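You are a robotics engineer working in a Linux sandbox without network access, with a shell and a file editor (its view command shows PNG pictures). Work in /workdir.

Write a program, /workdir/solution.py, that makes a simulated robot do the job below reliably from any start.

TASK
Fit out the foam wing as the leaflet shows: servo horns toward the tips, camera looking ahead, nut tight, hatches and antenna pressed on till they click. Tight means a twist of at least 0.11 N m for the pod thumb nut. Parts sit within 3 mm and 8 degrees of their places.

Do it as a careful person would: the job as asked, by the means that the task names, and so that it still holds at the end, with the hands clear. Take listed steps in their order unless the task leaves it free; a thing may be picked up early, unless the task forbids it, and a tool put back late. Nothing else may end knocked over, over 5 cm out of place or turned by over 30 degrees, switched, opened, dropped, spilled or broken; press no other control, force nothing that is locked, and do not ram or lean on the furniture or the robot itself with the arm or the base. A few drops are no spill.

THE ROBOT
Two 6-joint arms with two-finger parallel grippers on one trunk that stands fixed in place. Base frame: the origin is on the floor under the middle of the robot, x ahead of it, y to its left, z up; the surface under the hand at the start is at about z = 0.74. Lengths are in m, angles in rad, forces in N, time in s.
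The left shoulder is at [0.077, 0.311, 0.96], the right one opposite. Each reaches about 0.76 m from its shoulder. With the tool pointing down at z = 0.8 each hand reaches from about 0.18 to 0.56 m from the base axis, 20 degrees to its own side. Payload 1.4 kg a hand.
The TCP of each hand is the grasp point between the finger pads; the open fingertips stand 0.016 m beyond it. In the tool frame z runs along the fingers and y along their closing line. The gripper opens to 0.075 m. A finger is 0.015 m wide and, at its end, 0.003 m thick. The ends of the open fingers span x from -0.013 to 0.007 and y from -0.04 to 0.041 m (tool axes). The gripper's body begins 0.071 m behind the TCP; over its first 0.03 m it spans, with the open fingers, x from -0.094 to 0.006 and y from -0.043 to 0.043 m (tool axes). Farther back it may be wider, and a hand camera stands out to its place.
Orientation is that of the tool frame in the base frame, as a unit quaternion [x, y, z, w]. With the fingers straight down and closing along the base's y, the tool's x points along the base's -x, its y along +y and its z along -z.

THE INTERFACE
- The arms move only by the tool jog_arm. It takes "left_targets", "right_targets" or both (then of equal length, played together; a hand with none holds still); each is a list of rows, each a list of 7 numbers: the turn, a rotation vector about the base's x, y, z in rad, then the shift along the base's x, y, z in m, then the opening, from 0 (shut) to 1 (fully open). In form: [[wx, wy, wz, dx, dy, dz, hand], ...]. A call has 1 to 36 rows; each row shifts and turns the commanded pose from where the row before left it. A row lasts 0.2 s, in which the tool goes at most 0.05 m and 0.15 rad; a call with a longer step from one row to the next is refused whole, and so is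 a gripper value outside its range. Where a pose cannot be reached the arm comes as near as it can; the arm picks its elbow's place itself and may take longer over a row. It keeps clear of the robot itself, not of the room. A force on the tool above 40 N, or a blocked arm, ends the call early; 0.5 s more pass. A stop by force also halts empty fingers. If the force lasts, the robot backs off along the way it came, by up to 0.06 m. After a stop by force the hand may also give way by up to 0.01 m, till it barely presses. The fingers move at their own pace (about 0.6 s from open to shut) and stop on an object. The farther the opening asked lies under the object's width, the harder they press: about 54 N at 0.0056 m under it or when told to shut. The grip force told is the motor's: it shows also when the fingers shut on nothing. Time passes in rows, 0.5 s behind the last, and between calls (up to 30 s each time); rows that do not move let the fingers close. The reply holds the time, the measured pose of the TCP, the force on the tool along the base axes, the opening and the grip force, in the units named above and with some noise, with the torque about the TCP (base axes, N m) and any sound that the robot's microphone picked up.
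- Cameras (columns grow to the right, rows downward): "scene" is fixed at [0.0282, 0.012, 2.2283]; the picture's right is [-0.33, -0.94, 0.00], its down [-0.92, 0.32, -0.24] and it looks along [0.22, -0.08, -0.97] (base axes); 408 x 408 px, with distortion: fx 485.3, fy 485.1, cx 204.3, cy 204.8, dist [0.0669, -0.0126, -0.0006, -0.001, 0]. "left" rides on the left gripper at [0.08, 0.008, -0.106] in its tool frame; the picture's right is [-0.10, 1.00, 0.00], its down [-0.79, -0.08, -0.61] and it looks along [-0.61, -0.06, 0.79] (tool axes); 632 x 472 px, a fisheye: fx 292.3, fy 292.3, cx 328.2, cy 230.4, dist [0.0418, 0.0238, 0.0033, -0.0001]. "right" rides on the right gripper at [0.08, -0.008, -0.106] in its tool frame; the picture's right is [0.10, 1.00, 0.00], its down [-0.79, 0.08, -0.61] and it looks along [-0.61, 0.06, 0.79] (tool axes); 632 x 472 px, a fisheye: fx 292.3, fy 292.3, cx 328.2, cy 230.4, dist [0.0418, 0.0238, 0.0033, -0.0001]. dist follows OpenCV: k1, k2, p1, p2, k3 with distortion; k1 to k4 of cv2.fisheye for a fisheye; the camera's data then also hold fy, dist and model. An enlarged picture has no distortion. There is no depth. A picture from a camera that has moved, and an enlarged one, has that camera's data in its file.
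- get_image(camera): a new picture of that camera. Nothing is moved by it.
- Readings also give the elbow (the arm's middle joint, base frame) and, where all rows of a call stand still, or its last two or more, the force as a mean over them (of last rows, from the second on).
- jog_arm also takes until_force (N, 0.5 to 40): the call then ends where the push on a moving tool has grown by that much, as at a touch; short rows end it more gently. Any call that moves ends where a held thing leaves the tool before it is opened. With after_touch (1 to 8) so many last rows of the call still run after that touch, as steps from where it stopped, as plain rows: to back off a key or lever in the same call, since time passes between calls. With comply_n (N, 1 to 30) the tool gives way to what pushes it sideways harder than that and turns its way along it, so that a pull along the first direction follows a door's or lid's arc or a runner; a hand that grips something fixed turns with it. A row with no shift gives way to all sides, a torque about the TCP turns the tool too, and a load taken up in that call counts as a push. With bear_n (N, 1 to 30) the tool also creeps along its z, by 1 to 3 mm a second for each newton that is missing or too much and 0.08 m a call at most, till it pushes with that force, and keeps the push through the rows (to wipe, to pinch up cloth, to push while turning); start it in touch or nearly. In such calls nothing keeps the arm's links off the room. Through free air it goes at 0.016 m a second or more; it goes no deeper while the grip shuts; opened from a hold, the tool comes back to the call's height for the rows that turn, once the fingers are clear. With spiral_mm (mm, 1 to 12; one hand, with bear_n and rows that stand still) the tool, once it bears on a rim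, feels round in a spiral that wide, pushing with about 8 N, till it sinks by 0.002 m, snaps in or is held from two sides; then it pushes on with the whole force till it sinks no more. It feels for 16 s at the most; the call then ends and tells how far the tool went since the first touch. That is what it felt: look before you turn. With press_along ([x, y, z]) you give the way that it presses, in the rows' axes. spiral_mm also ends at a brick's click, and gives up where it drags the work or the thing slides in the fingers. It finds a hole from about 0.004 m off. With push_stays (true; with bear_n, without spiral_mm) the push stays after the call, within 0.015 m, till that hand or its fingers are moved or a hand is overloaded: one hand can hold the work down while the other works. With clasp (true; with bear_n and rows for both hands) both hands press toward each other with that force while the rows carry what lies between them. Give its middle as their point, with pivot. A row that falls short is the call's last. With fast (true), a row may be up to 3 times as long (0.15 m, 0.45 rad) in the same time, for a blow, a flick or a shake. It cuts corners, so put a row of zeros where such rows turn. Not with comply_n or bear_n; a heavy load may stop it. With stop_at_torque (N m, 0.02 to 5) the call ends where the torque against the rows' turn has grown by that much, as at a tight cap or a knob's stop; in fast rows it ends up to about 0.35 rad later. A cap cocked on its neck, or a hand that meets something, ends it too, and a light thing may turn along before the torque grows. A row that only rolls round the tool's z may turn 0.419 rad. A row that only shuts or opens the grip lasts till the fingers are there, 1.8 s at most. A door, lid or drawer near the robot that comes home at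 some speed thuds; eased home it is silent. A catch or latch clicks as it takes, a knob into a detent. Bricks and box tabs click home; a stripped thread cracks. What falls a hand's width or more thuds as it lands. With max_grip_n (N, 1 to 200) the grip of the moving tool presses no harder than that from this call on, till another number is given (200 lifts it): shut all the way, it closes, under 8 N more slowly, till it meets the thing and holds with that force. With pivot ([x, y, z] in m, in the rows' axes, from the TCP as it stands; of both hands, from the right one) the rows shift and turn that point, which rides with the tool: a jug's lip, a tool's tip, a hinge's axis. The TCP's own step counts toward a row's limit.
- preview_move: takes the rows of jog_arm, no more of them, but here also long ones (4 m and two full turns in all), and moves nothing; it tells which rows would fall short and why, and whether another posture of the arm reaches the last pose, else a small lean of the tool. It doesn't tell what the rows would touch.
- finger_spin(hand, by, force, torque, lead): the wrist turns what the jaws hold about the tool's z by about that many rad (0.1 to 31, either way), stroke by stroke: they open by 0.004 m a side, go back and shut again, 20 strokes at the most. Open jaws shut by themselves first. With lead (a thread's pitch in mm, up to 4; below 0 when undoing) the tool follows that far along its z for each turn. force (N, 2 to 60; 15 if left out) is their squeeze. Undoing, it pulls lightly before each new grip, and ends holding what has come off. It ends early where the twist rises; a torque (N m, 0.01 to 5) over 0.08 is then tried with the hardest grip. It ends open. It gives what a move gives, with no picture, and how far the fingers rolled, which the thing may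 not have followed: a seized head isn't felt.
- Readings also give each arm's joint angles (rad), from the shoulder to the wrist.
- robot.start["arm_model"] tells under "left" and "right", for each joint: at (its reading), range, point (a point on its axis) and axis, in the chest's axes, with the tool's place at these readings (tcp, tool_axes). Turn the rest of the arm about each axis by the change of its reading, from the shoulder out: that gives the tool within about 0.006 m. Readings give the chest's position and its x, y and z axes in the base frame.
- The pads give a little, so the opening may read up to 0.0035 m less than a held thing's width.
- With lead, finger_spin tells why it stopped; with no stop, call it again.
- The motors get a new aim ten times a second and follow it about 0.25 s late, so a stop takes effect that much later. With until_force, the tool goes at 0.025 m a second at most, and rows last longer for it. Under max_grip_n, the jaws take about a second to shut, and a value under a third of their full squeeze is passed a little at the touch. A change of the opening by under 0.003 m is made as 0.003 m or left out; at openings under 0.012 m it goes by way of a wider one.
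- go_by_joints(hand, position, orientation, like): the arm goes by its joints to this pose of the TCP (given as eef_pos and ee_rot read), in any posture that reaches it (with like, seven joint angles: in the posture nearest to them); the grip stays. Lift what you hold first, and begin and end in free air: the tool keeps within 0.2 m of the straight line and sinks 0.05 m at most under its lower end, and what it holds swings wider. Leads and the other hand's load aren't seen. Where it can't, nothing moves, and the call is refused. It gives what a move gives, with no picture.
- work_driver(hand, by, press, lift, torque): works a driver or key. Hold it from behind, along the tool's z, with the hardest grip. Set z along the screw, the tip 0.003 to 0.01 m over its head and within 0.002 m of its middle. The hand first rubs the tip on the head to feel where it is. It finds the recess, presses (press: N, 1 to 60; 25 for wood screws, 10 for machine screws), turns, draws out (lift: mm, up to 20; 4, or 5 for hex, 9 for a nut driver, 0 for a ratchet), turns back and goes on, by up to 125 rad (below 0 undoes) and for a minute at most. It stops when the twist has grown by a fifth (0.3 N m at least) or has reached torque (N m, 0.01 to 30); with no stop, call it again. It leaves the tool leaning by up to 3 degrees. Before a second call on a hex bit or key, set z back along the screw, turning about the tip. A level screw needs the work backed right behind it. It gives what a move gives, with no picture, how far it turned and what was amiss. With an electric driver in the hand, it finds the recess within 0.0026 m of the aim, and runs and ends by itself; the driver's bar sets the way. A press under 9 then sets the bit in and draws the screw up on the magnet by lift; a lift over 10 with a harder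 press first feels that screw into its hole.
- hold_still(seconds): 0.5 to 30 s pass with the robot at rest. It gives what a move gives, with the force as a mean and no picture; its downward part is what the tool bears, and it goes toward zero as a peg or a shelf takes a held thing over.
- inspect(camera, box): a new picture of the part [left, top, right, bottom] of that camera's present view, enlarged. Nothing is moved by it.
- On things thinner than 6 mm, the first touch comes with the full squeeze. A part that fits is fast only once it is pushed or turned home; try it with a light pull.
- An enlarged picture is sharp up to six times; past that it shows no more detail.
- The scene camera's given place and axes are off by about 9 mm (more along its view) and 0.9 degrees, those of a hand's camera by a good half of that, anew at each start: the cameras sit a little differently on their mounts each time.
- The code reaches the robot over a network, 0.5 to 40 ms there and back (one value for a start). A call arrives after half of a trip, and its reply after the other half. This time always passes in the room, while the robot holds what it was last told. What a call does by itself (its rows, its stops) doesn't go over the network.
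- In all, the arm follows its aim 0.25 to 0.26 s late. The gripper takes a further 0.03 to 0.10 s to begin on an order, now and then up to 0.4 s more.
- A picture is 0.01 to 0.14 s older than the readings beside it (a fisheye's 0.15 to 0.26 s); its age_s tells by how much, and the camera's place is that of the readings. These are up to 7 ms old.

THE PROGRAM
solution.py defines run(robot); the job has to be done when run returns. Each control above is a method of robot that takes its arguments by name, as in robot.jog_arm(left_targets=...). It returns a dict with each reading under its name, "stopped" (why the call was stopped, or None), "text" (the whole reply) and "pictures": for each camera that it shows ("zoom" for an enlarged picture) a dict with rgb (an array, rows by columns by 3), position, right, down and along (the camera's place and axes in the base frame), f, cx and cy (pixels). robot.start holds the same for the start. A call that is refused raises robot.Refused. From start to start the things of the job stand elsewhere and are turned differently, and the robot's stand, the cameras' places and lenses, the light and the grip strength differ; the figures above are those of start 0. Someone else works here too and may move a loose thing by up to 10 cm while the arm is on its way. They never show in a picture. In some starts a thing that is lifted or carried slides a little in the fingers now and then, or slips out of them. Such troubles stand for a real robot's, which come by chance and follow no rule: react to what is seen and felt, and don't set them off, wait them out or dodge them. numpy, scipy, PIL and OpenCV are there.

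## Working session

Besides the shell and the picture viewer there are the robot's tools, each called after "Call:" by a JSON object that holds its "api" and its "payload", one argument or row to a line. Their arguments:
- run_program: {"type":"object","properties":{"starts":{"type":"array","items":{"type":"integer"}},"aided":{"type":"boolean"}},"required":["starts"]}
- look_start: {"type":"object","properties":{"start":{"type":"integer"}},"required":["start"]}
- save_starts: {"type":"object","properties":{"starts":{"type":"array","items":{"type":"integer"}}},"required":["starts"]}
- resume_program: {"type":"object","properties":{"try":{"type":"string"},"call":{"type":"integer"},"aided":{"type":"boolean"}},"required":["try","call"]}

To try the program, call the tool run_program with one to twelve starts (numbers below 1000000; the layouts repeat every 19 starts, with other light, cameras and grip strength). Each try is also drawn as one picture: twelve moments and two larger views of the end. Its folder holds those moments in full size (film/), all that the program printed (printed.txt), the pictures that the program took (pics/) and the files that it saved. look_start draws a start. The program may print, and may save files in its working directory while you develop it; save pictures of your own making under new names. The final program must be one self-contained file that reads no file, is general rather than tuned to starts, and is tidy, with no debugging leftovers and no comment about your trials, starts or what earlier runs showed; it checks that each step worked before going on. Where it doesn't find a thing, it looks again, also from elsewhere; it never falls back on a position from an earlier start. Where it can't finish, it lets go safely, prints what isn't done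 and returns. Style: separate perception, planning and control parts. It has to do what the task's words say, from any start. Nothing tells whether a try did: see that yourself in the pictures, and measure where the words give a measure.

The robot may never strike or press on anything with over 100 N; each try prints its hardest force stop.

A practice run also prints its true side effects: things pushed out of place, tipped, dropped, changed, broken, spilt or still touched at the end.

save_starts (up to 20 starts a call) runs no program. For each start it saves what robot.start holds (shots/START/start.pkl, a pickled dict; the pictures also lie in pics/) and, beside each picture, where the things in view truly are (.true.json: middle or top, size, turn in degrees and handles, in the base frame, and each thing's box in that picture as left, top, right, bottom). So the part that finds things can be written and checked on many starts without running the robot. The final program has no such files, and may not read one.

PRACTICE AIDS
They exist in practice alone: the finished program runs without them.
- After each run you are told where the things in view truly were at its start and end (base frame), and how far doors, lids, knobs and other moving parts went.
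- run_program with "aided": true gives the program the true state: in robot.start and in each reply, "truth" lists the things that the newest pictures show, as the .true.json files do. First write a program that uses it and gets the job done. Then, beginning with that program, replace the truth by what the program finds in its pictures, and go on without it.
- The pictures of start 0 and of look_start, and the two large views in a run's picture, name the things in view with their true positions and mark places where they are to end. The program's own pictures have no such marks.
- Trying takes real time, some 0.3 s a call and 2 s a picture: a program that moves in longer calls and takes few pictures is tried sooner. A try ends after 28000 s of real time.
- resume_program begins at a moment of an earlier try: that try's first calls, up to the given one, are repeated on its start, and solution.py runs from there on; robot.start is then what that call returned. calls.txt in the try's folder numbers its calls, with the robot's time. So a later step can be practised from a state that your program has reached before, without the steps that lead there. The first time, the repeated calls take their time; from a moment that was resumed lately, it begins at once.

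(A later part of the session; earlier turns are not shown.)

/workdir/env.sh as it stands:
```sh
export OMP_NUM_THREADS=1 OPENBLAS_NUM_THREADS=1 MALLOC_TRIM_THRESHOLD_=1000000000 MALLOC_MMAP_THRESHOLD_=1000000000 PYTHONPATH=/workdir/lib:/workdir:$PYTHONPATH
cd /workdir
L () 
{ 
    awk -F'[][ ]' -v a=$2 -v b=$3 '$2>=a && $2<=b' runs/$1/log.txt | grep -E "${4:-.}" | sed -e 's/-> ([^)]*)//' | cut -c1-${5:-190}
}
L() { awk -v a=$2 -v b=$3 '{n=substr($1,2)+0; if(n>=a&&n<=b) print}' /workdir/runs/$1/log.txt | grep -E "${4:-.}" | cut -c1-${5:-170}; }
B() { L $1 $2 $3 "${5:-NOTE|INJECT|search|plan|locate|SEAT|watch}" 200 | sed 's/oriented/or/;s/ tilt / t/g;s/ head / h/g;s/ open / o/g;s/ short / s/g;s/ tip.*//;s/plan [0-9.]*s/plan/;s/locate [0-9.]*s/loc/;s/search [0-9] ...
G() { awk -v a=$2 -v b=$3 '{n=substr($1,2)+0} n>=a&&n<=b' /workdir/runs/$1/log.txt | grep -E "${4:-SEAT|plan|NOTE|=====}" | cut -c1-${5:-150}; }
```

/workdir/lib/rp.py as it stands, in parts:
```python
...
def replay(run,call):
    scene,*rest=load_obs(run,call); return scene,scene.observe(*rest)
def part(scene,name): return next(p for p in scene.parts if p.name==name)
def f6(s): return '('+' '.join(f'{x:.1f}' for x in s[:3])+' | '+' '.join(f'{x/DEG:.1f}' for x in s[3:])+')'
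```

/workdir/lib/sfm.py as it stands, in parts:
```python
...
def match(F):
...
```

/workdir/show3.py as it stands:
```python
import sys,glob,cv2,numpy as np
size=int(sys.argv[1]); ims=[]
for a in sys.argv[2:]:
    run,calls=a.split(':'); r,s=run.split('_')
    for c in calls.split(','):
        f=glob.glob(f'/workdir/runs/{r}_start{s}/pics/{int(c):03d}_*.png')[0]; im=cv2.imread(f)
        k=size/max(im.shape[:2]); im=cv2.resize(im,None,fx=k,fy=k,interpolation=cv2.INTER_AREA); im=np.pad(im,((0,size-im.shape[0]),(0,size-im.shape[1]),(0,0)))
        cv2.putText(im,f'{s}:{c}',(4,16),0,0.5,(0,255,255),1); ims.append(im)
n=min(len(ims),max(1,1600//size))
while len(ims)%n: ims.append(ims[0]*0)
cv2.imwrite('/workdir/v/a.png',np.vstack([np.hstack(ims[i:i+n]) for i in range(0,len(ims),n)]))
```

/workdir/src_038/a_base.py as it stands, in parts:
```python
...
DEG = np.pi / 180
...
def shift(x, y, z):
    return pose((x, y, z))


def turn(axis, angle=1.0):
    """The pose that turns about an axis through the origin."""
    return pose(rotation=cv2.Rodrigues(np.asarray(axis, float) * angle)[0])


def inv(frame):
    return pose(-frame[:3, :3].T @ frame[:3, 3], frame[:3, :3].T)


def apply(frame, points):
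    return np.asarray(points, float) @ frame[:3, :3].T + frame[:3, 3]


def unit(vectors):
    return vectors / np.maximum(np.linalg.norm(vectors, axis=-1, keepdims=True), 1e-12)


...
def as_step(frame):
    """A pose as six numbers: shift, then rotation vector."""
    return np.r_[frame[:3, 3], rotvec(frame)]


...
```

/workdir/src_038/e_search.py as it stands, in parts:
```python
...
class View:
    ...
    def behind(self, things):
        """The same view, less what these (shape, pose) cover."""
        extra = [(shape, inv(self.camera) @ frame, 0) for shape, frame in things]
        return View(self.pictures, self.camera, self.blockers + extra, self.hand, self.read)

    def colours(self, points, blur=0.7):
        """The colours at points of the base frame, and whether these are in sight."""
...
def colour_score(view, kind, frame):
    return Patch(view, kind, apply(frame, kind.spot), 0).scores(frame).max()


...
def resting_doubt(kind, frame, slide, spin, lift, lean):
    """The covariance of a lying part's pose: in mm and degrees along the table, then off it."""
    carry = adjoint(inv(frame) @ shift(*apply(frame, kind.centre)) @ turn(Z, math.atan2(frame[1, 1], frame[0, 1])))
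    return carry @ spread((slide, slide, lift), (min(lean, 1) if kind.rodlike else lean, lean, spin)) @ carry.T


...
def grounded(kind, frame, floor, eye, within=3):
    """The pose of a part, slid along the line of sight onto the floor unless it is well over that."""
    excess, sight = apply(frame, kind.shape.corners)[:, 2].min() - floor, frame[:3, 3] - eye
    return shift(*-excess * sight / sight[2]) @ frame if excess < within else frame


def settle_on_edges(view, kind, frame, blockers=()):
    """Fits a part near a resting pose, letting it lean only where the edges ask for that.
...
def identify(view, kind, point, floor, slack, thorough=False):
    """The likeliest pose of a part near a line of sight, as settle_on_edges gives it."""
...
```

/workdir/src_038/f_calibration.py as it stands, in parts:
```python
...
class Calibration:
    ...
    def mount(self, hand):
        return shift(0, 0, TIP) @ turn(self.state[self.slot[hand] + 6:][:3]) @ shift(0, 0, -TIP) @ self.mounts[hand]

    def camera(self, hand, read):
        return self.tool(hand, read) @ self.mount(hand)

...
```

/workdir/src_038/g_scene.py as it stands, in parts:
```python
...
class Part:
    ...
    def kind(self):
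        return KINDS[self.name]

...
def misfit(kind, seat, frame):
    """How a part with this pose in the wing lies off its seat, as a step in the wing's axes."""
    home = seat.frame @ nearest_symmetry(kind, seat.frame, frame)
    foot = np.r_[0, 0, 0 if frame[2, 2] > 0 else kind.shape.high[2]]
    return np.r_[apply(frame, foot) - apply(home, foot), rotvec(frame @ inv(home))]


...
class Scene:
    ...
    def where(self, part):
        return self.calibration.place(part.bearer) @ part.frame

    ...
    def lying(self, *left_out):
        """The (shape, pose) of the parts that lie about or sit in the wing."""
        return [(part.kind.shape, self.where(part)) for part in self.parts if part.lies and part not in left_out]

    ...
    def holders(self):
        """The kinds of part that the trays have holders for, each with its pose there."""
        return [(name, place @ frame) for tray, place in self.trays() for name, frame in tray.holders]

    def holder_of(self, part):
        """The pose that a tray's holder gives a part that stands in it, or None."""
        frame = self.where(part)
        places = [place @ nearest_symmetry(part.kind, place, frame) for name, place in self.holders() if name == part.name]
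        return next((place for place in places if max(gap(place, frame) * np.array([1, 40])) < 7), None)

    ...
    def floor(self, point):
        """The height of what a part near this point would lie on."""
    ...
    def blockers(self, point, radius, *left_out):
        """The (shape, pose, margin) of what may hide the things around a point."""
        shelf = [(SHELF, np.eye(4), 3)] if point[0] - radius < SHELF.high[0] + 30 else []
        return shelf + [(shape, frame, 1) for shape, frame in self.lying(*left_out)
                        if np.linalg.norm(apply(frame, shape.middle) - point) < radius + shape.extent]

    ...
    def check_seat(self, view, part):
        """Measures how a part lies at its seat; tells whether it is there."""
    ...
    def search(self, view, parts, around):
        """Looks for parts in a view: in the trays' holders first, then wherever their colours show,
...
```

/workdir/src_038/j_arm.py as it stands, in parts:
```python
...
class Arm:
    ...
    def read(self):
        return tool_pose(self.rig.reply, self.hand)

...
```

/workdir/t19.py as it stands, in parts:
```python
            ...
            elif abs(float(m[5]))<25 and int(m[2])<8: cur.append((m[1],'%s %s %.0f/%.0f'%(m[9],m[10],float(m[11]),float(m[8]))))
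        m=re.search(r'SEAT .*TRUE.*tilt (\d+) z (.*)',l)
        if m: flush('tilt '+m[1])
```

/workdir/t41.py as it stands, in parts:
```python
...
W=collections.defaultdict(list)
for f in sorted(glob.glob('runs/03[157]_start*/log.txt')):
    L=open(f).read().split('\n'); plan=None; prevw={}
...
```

```bash
cd /workdir; source env.sh; sed -n 150,299p src/e_search.py; grep -n "motor driver\|receiver\"\|\"battery\|\"autopilot" src/c_catalogue.py | cut -c1-200; grep -n "^class Kind" -A48 src/c_catalogue.py
```

```text
    if colour == "white":
        area, share, light = (cv2.GaussianBlur(np.float32(layer), (0, 0), 20 / cell) + 1e-6
                              for layer in (shown, match, match * features[0]))
        match *= 1 - ramp(share / area, 0.3, 0.5) * ramp(features[0] - light / share, 0.13, 0.04)
    return match


def colour_spots(top, cell, kind, favour, count):
    """Places (x, y) in a top view that have about as much of a kind's colour as that part would show.
    `favour` is a map of where the part is to be expected."""
    features, shown = top
    match = colour_map(features, shown, kind.colour, cell)
    radius = max(0.3 * kind.spot_size[1], 3) / cell
    strength = cv2.GaussianBlur(match, (0, 0), radius) - cv2.GaussianBlur(match, (0, 0), 3 * radius)
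    if kind.rodlike:
        strength = cv2.GaussianBlur(np.maximum(strength, 0), (0, 0), kind.spot_size[2] / 5 / cell) * 8
    peaks = np.argwhere((strength > 0.04) & (strength >= cv2.dilate(strength, None, iterations=int(2 * radius) + 1)))
    peaks = peaks[np.argsort(-(strength * favour)[tuple(peaks.T)])[:count]]
    return peaks * cell + (WORK_AREA[0], WORK_AREA[2])


class Patch:
    """A small picture around a line of sight, in which a part's silhouette is tried in many poses."""

    def __init__(self, view, kind, point, slack):
        self.kind, self.eye = kind, view.camera[:3, 3]
        radius = np.linalg.norm(kind.shape.corners - kind.spot, axis=1).max()
        self.cell = min(kind.shape.extent / 14, 2.5)
        self.half, self.slack = int(1.12 * radius / self.cell) + 3, int(slack / self.cell) + 1
        self.across = unit(np.cross(point - self.eye, view.camera[:3, 1]))
        self.upward = unit(np.cross(point - self.eye, self.across))
        steps = np.arange(-self.half - self.slack, self.half + self.slack + 1) * self.cell
        self.points = point + steps[:, None, None] * self.upward + steps[:, None] * self.across
        colours, shown = view.colours(self.points, 1.0)
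        features = colour_features(colours)
        self.colours = np.array([solid.colour for solid in kind.shape.solids] + [""])
        self.matches = {colour: colour_map(features, shown, colour, self.cell) for colour in set(self.colours[:-1])}
        self.amid_foam = np.mean(colour_match(features, "foam") * shown) > 0.3 * shown.mean()
        self.rays = unit(self.points[self.slack:-self.slack, self.slack:-self.slack] - self.eye)

    def scores(self, frame):
        """For each shift of the silhouette, how well the colours in it fit and those around it do not."""
        back = inv(frame)
        rays = self.rays.reshape(-1, 3) @ back[:3, :3].T
        painted = self.colours[self.kind.shape.paint(apply(back, self.eye), rays)].reshape(self.rays.shape[:2])
        inside = (painted != "").astype(np.uint8)
        near = cv2.dilate(inside, None)
        total, weights = 0, 1e-6
        for colour, match in self.matches.items():
            mine = (painted == colour).astype(np.uint8)
            around = cv2.dilate(mine, None, iterations=3) > np.where(inside, cv2.dilate(mine, None), near)
            if mine.sum() > 2 and around.any():
                weight = math.sqrt(mine.sum()) * (0.1 if colour == "white" and self.amid_foam else 1)
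                total = total + weight * cv2.matchTemplate(match, balanced(mine, around), cv2.TM_CCORR)
                weights += weight
        return total / weights + np.zeros((2 * self.slack + 1,) * 2)

    def best_shift(self, frame):
        """The best score, and the pose slid along the table to where it is reached."""
        scores = self.scores(frame)
        row, column = np.unravel_index(scores.argmax(), scores.shape)
        centre = apply(frame, self.kind.spot)
        ray = centre + self.cell * ((row - self.slack) * self.upward + (column - self.slack) * self.across) - self.eye
        return scores[row, column], shift(*(self.eye + ray * (centre[2] - self.eye[2]) / ray[2] - centre)) @ frame


def colour_score(view, kind, frame):
    return Patch(view, kind, apply(frame, kind.spot), 0).scores(frame).max()


def poses_near(view, kind, point, floor, down, slack):
    """Poses of a part near a line of sight with `down` pointing down, best first, each with its colour score."""
    eye, height = view.camera[:3, 3], apply(kind.resting(down, 0, 0, 0, floor), kind.spot)[2]
    spot = eye + (point - eye) * (height - eye[2]) / (point[2] - eye[2])
    patch = Patch(view, kind, spot, slack)
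    period = 2 * np.pi / (kind.turns if abs(down[2]) > 0.99 else 1)
    angles = np.linspace(0, period, math.ceil(period * patch.half / 4.5), endpoint=False)
    tried = [patch.best_shift(kind.resting(down, angle, *spot[:2], floor)) for angle in angles]
    peaks = [this for number, this in enumerate(tried)
             if this[0] >= max(tried[number - 1][0], tried[(number + 1) % len(tried)][0])]
    return sorted(peaks, key=lambda entry: -entry[0])


def resting_doubt(kind, frame, slide, spin, lift, lean):
    """The covariance of a lying part's pose: in mm and degrees along the table, then off it."""
    carry = adjoint(inv(frame) @ shift(*apply(frame, kind.centre)) @ turn(Z, math.atan2(frame[1, 1], frame[0, 1])))
    return carry @ spread((slide, slide, lift), (min(lean, 1) if kind.rodlike else lean, lean, spin)) @ carry.T


def levelled(kind, frame):
    """A lying part's pose without the leans that are too slight to be told from none."""
    up, half = frame[2, :3].copy(), (kind.shape.high - kind.shape.low) / 2
    up[np.abs(up) < np.maximum(0.05, np.minimum(1 / np.maximum(half, half[np.abs(up).argmax()]), 0.2))] = 0
    return frame @ shift(*kind.shape.middle) @ turn(np.cross(unit(up), frame[2, :3])) @ shift(*-kind.shape.middle)


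def grounded(kind, frame, floor, eye, within=3):
    """The pose of a part, slid along the line of sight onto the floor unless it is well over that."""
    excess, sight = apply(frame, kind.shape.corners)[:, 2].min() - floor, frame[:3, 3] - eye
    return shift(*-excess * sight / sight[2]) @ frame if excess < within else frame


def settle_on_edges(view, kind, frame, blockers=()):
    """Fits a part near a resting pose, letting it lean only where the edges ask for that.
    Gives how likely it is that the part is there, from 0 to 1, and its pose."""
    reach = np.clip(np.linalg.norm(view.camera[:3, 3] - frame[:3, 3]) / 300, 0.6, 1.2) * np.array([4, 2, 1.2])
    fit = view.fit(kind.shape, frame, resting_doubt(kind, frame, 4, 8, 1.5, 1), reach, blockers)
    if 0.25 < fit.support < 0.72:
        leaning = view.fit(kind.shape, fit.frame, resting_doubt(kind, fit.frame, 4, 8, 4, 10), np.r_[reach[0], reach], blockers)
        fit = leaning if leaning.support > fit.support + 0.07 else fit
    return max(colour_score(view, kind, fit.frame), 0) ** 0.5 * fit.support, levelled(kind, fit.frame)


CERTAIN, SURE, LIKELY = 0.66, 0.56, 0.42      # scores of a part that has been seen
PRINT = 0.12                                    # the least contrast of lettering


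def identify(view, kind, point, floor, slack, thorough=False):
    """The likeliest pose of a part near a line of sight, as settle_on_edges gives it."""
    best = (0.0, None)
    for down in kind.rests:
        for colour, frame in poses_near(view, kind, point, floor, down, slack)[:2]:
            edge_on = kind.thin and kind.turns == 1 and abs(unit(view.camera[:3, 3] - point) @ frame[:3, 1]) < 0.2
            if colour > 0.25 and not edge_on:
                score, frame = settle_on_edges(view, kind, frame)
                best = max(best, (score * (1 if down[2] < -0.99 else 0.88), frame), key=lambda entry: entry[0])
        if best[0] > (0.85 if thorough else SURE):
            break
    return best


def lettering_contrast(view, kind, frame):
    """How strongly print shows where a part in this pose has its lettering, or None if that is out of sight."""
    a, b = kind.lettering
    x, y = np.meshgrid(np.arange(-a, a, 0.4), np.arange(-b, b, 0.4))
    points = apply(frame, np.stack([x, y, np.full_like(x, kind.shape.high[2])], -1))
    colours, shown = view.colours(points)
    if unit(view.camera[:3, 3] - points.mean((0, 1))) @ frame[:3, 2] < 0.3 or shown.mean() < 0.7:
        return None
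    brightness = np.log(colours + 10)
    detail = np.abs(brightness - cv2.GaussianBlur(brightness, (0, 0), 4)).max(-1)
    return float(np.percentile(detail[shown], 75))


def rib_contrast(view, frame):
    """How strongly stripes show where the transmitter in this pose has its ribs."""
    x, y = np.meshgrid(np.arange(-6, 6.1, 0.5), np.outer((1, -1), np.arange(6.75, 13.1, 0.25)).ravel())
    colours, _ = view.colours(apply(frame, np.stack([x, y, np.full_like(x, 12)], -1)))
    brightness = np.log(colours + 10).mean((1, 2)).reshape(2, -1)
    return np.abs(np.diff(brightness)).sum(1).min() * (unit(view.camera[:3, 3] - frame[:3, 3]) @ frame[:3, 2] > 0.3)
286:    "battery": plain_kind(70, 34, 24, "yellow", 2.5, (22, 3.5)),
287:    "autopilot": plain_kind(26, 36, 16, "green", 0.9, (4.5, 11)),
288:    "receiver": plain_kind(14, 28, 15, "white", 0.8, (3, 5)),
289:    "motor driver": plain_kind(15, 36, 15, "red", 3.1, (2, 11)),
358:    deck_pocket("battery", "battery", -61.1, 12),
359:    deck_pocket("autopilot", "autopilot", 46.9, 19),
360:    deck_pocket("radio receiver", "receiver", -7, 19),
361:    deck_pocket("motor driver", "motor driver", 75.1, 19),
363:    panel_pocket("satellite receiver", "satellite", -11, 72, 13),
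219:class Kind:
220-    """A kind of part.  It is the same after a turn of 360 / `turns` degrees about z, and also upside
221-    down if it is reversible.  `lettering` gives the half sizes of the print on its top; a ribbed part
222-    is square but for the ribs there.  A thin part shows only its edge to the camera of the hand that
223-    holds it.  One that topples stands on a narrow foot.  `knobs` are the points to press it on."""
224-
225-    def __init__(self, shape, colour, turns, grips, lettering=None, ribbed=False, reversible=False, thin=False, topples=False,
226-                 tray="left", knobs=None):
227-        self.shape, self.colour, self.turns, self.grips = shape, colour, turns, grips
228-        self.lettering, self.ribbed, self.thin, self.topples, self.tray = lettering, ribbed, thin, topples, tray
229-        self.slender = thin or topples      # it takes a view from the side to tell how it is held
230-        self.knobs = np.array(knobs or [(0, 0, shape.high[2])], float)
231-        self.symmetries = [turn(Z, 2 * np.pi * step / turns) for step in range(turns)]
232-        if reversible:
233-            self.symmetries += [shift(0, 0, shape.high[2]) @ turn(Y, np.pi) @ other for other in self.symmetries]
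234-        square = abs(2 * shape.high[0] - shape.high[2]) < 2
235-        self.lookalikes = [shift(*shape.middle) @ turn(Y, angle * DEG) @ shift(*-shape.middle)
236-                           for angle in range(0, 360 if lettering else 1, 90 if square else 180)] + [turn(Z, np.pi / 2)] * ribbed
237-        coloured = np.vstack([solid.corners for solid in shape.solids if solid.colour == colour])
238-        self.spot, self.spot_size = (coloured.min(0) + coloured.max(0)) / 2, np.sort(np.ptp(coloured, axis=0) + 2)
239-        self.rodlike = self.spot_size[2] > 5 * self.spot_size[1]
240-        hull = ConvexHull(shape.corners).equations
241-        volumes = [np.prod(np.ptp(solid.corners, axis=0) + 2 * solid.radius) for solid in shape.solids]
242-        self.centre = np.average([solid.corners.mean(0) for solid in shape.solids], 0, volumes)
243-        heights = -(hull @ np.r_[self.centre, 1])
244-        self.rests = [-Z]       # the directions of the part that can point down
245-        for down in (X, -X, Y, -Y, Z):
246-            for _ in range(8):
247-                face = (heights / np.maximum(hull[:, :3] @ down, 1e-9)).argmin()
248-                down = hull[face, :3]
249-            if heights[face] < 3 * heights.min() and all(
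250-                    symmetry[:3, :3] @ down @ rest < 0.9 for rest in self.rests for symmetry in self.symmetries):
251-                self.rests.append(down)
252-
253-    def resting(self, down, angle, x, y, floor):
254-        """The pose with `down` pointing down, turned by an angle, and with its coloured spot above (x, y)."""
255-        axis = np.cross(down, -Z)
256-        frame = turn(Z, angle) @ turn(unit(axis) if axis @ axis > 1e-9 else Y, math.acos(np.clip(-down[2], -1, 1)))
257-        spot = apply(frame, self.spot)
258-        return shift(x - spot[0], y - spot[1], floor - apply(frame, self.shape.corners)[:, 2].min()) @ frame
259-
260-
261-def box_grips(length, width, height, inset):
262-    """The pairs of faces of a block, with edges rounded by `inset`, that fit between the fingers."""
263-    low, high = np.array([-length / 2, -width / 2, 0]), np.array([length / 2, width / 2, height])
264-    return [Grip(axis, low + inset * (1 - way), high - inset * (1 - way)) for axis, way in enumerate(np.eye(3))
265-            if (high - low)[axis] < FULL_OPENING - 9]
266-
267-
```

```bash
cd /workdir; source env.sh; cat dev_sol.sh; cat lib/rp.py; ./dev_sol.sh 'SEATS[:1]' 260; cat solution.py
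```

```text
#!/bin/bash
# dev_sol.sh 'python slice/expr of SEATS' cap
cat > /workdir/solution.py <<EOT
import sys,os; sys.path[:0]=['/workdir/lib','/workdir']; os.environ['OMP_NUM_THREADS']=os.environ['OPENBLAS_NUM_THREADS']='1'
from devrun import *
START=int(os.getcwd().split('start')[-1])
@guarded
def run(robot):
    ST['cap']=${2:-3600}; job=Job(Rig(robot)); ST['job']=job; job.persist(job.survey,3); job.persist(job.arrange,1)
    bad=[s.name for s in $1 if not job.fit(s)]
    checkpoint(job,'end'); job.persist(job.withdraw,3)
    print('NOT DONE',bad)
EOT
"""offline replay of an observation"""
from cal import *
import core
def load_obs(run,call):
    a,b=run.split('_'); scene,hand,shots,opening,others=pickle.load(open(f'/workdir/runs/{a}_start{b}/obs/{call:04d}.pkl','rb'))
    for s in shots: s['rgb']=np.ascontiguousarray(cv2.imdecode(s['rgb'],1)[...,::-1])
    for p in scene.parts:
        if p.seat: p.seat=next(s for s in SEATS if s.name==p.seat.name)
    return scene,hand,shots,opening,others
def replay(run,call):
    scene,*rest=load_obs(run,call); return scene,scene.observe(*rest)
def part(scene,name): return next(p for p in scene.parts if p.name==name)
def f6(s): return '('+' '.join(f'{x:.1f}' for x in s[:3])+' | '+' '.join(f'{x/DEG:.1f}' for x in s[3:])+')'
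import sys,os; sys.path[:0]=['/workdir/lib','/workdir']; os.environ['OMP_NUM_THREADS']=os.environ['OPENBLAS_NUM_THREADS']='1'
from devrun import *
START=int(os.getcwd().split('start')[-1])
@guarded
def run(robot):
    ST['cap']=260; job=Job(Rig(robot)); ST['job']=job; job.persist(job.survey,3); job.persist(job.arrange,1)
    bad=[s.name for s in SEATS[:1] if not job.fit(s)]
    checkpoint(job,'end'); job.persist(job.withdraw,3)
    print('NOT DONE',bad)
```

Call:
{"api": "run_program", "payload": {
  "starts": [1010],
  "aided": true
}}

```text
start 1010: the program ran to its end; ended at 163 s after 114 calls; force stops 0; side effects: none; picture: runs/039_start1010/film.png
truly, at the start (base frame, m): foam wing middle [0.446, -0.122, 0.758], turned -94.0 degrees; carbon spar middle [0.455, -0.425, 0.75], turned 11.0 degrees; wing battery middle [0.354, 0.285, 0.756], turned 79.0 degrees; radio receiver middle [0.336, 0.21, 0.751], turned -90.0 degrees; autopilot module middle [0.428, 0.205, 0.752], turned -14.0 degrees; motor driver middle [0.484, 0.196, 0.751], turned -60.0 degrees; wing camera middle [0.536, 0.205, 0.757], turned -113.0 degrees; satellite receiver middle [0.32, 0.162, 0.752], turned 163.0 degrees; video transmitter middle [0.479, 0.287, 0.755], turned 8.0 degrees; servo middle [0.374, 0.215, 0.756], turned -38.0 degrees; servo middle [0.379, 0.17, 0.756], turned -120.0 degrees; wing fin middle [0.471, 0.158, 0.783], turned -90.0 degrees; wing fin middle [0.553, 0.158, 0.783], turned -90.0 degrees; motor pod middle [0.744, 0.179, 0.755], turned -72.0 degrees; nose hatch middle [0.398, -0.497, 0.753], turned -79.0 degrees; tail hatch middle [0.523, -0.473, 0.752], turned -79.0 degrees
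truly, at the end (base frame, m): foam wing middle [0.382, -0.126, 0.758], turned -90.0 degrees; carbon spar middle [0.46, -0.442, 0.75], turned 9.0 degrees; wing battery middle [0.354, 0.285, 0.756], turned 79.0 degrees; radio receiver middle [0.336, 0.21, 0.751], turned -90.0 degrees; autopilot module middle [0.428, 0.205, 0.752], turned -14.0 degrees; motor driver middle [0.484, 0.196, 0.751], turned -60.0 degrees; wing camera middle [0.536, 0.205, 0.757], turned -113.0 degrees; satellite receiver middle [0.32, 0.162, 0.752], turned 163.0 degrees; video transmitter middle [0.479, 0.287, 0.755], turned 8.0 degrees; servo middle [0.374, 0.215, 0.756], turned -38.0 degrees; servo middle [0.379, 0.17, 0.756], turned -120.0 degrees; wing fin middle [0.471, 0.158, 0.783], turned -90.0 degrees; wing fin middle [0.553, 0.158, 0.783], turned -90.0 degrees; motor pod middle [0.744, 0.179, 0.755], turned -72.0 degrees; nose hatch middle [0.4, -0.511, 0.753], turned -80.0 degrees; tail hatch middle [0.526, -0.489, 0.752], turned -80.0 degrees
CRASH )
                                                                ~~^^^^^^^^^^^^^^^^^^
  File "/workdir/lib/devrun.py", line 21, in _
    if time.time()-T0>ST.get('cap',3600): raise SystemError('time cap')
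                                          ^^^^^^^^^^^^^^^^^^^^^^^^^^^^^
SystemError: time cap
```

Call:
{"api": "save_starts", "payload": {
  "starts": [1010,1011]
}}

```text
shots/1010: start.pkl, pics/000_scene.true.json, pics/000_right.true.json, pics/000_left.true.json
shots/1011: start.pkl, pics/000_scene.true.json, pics/000_right.true.json, pics/000_left.true.json
```

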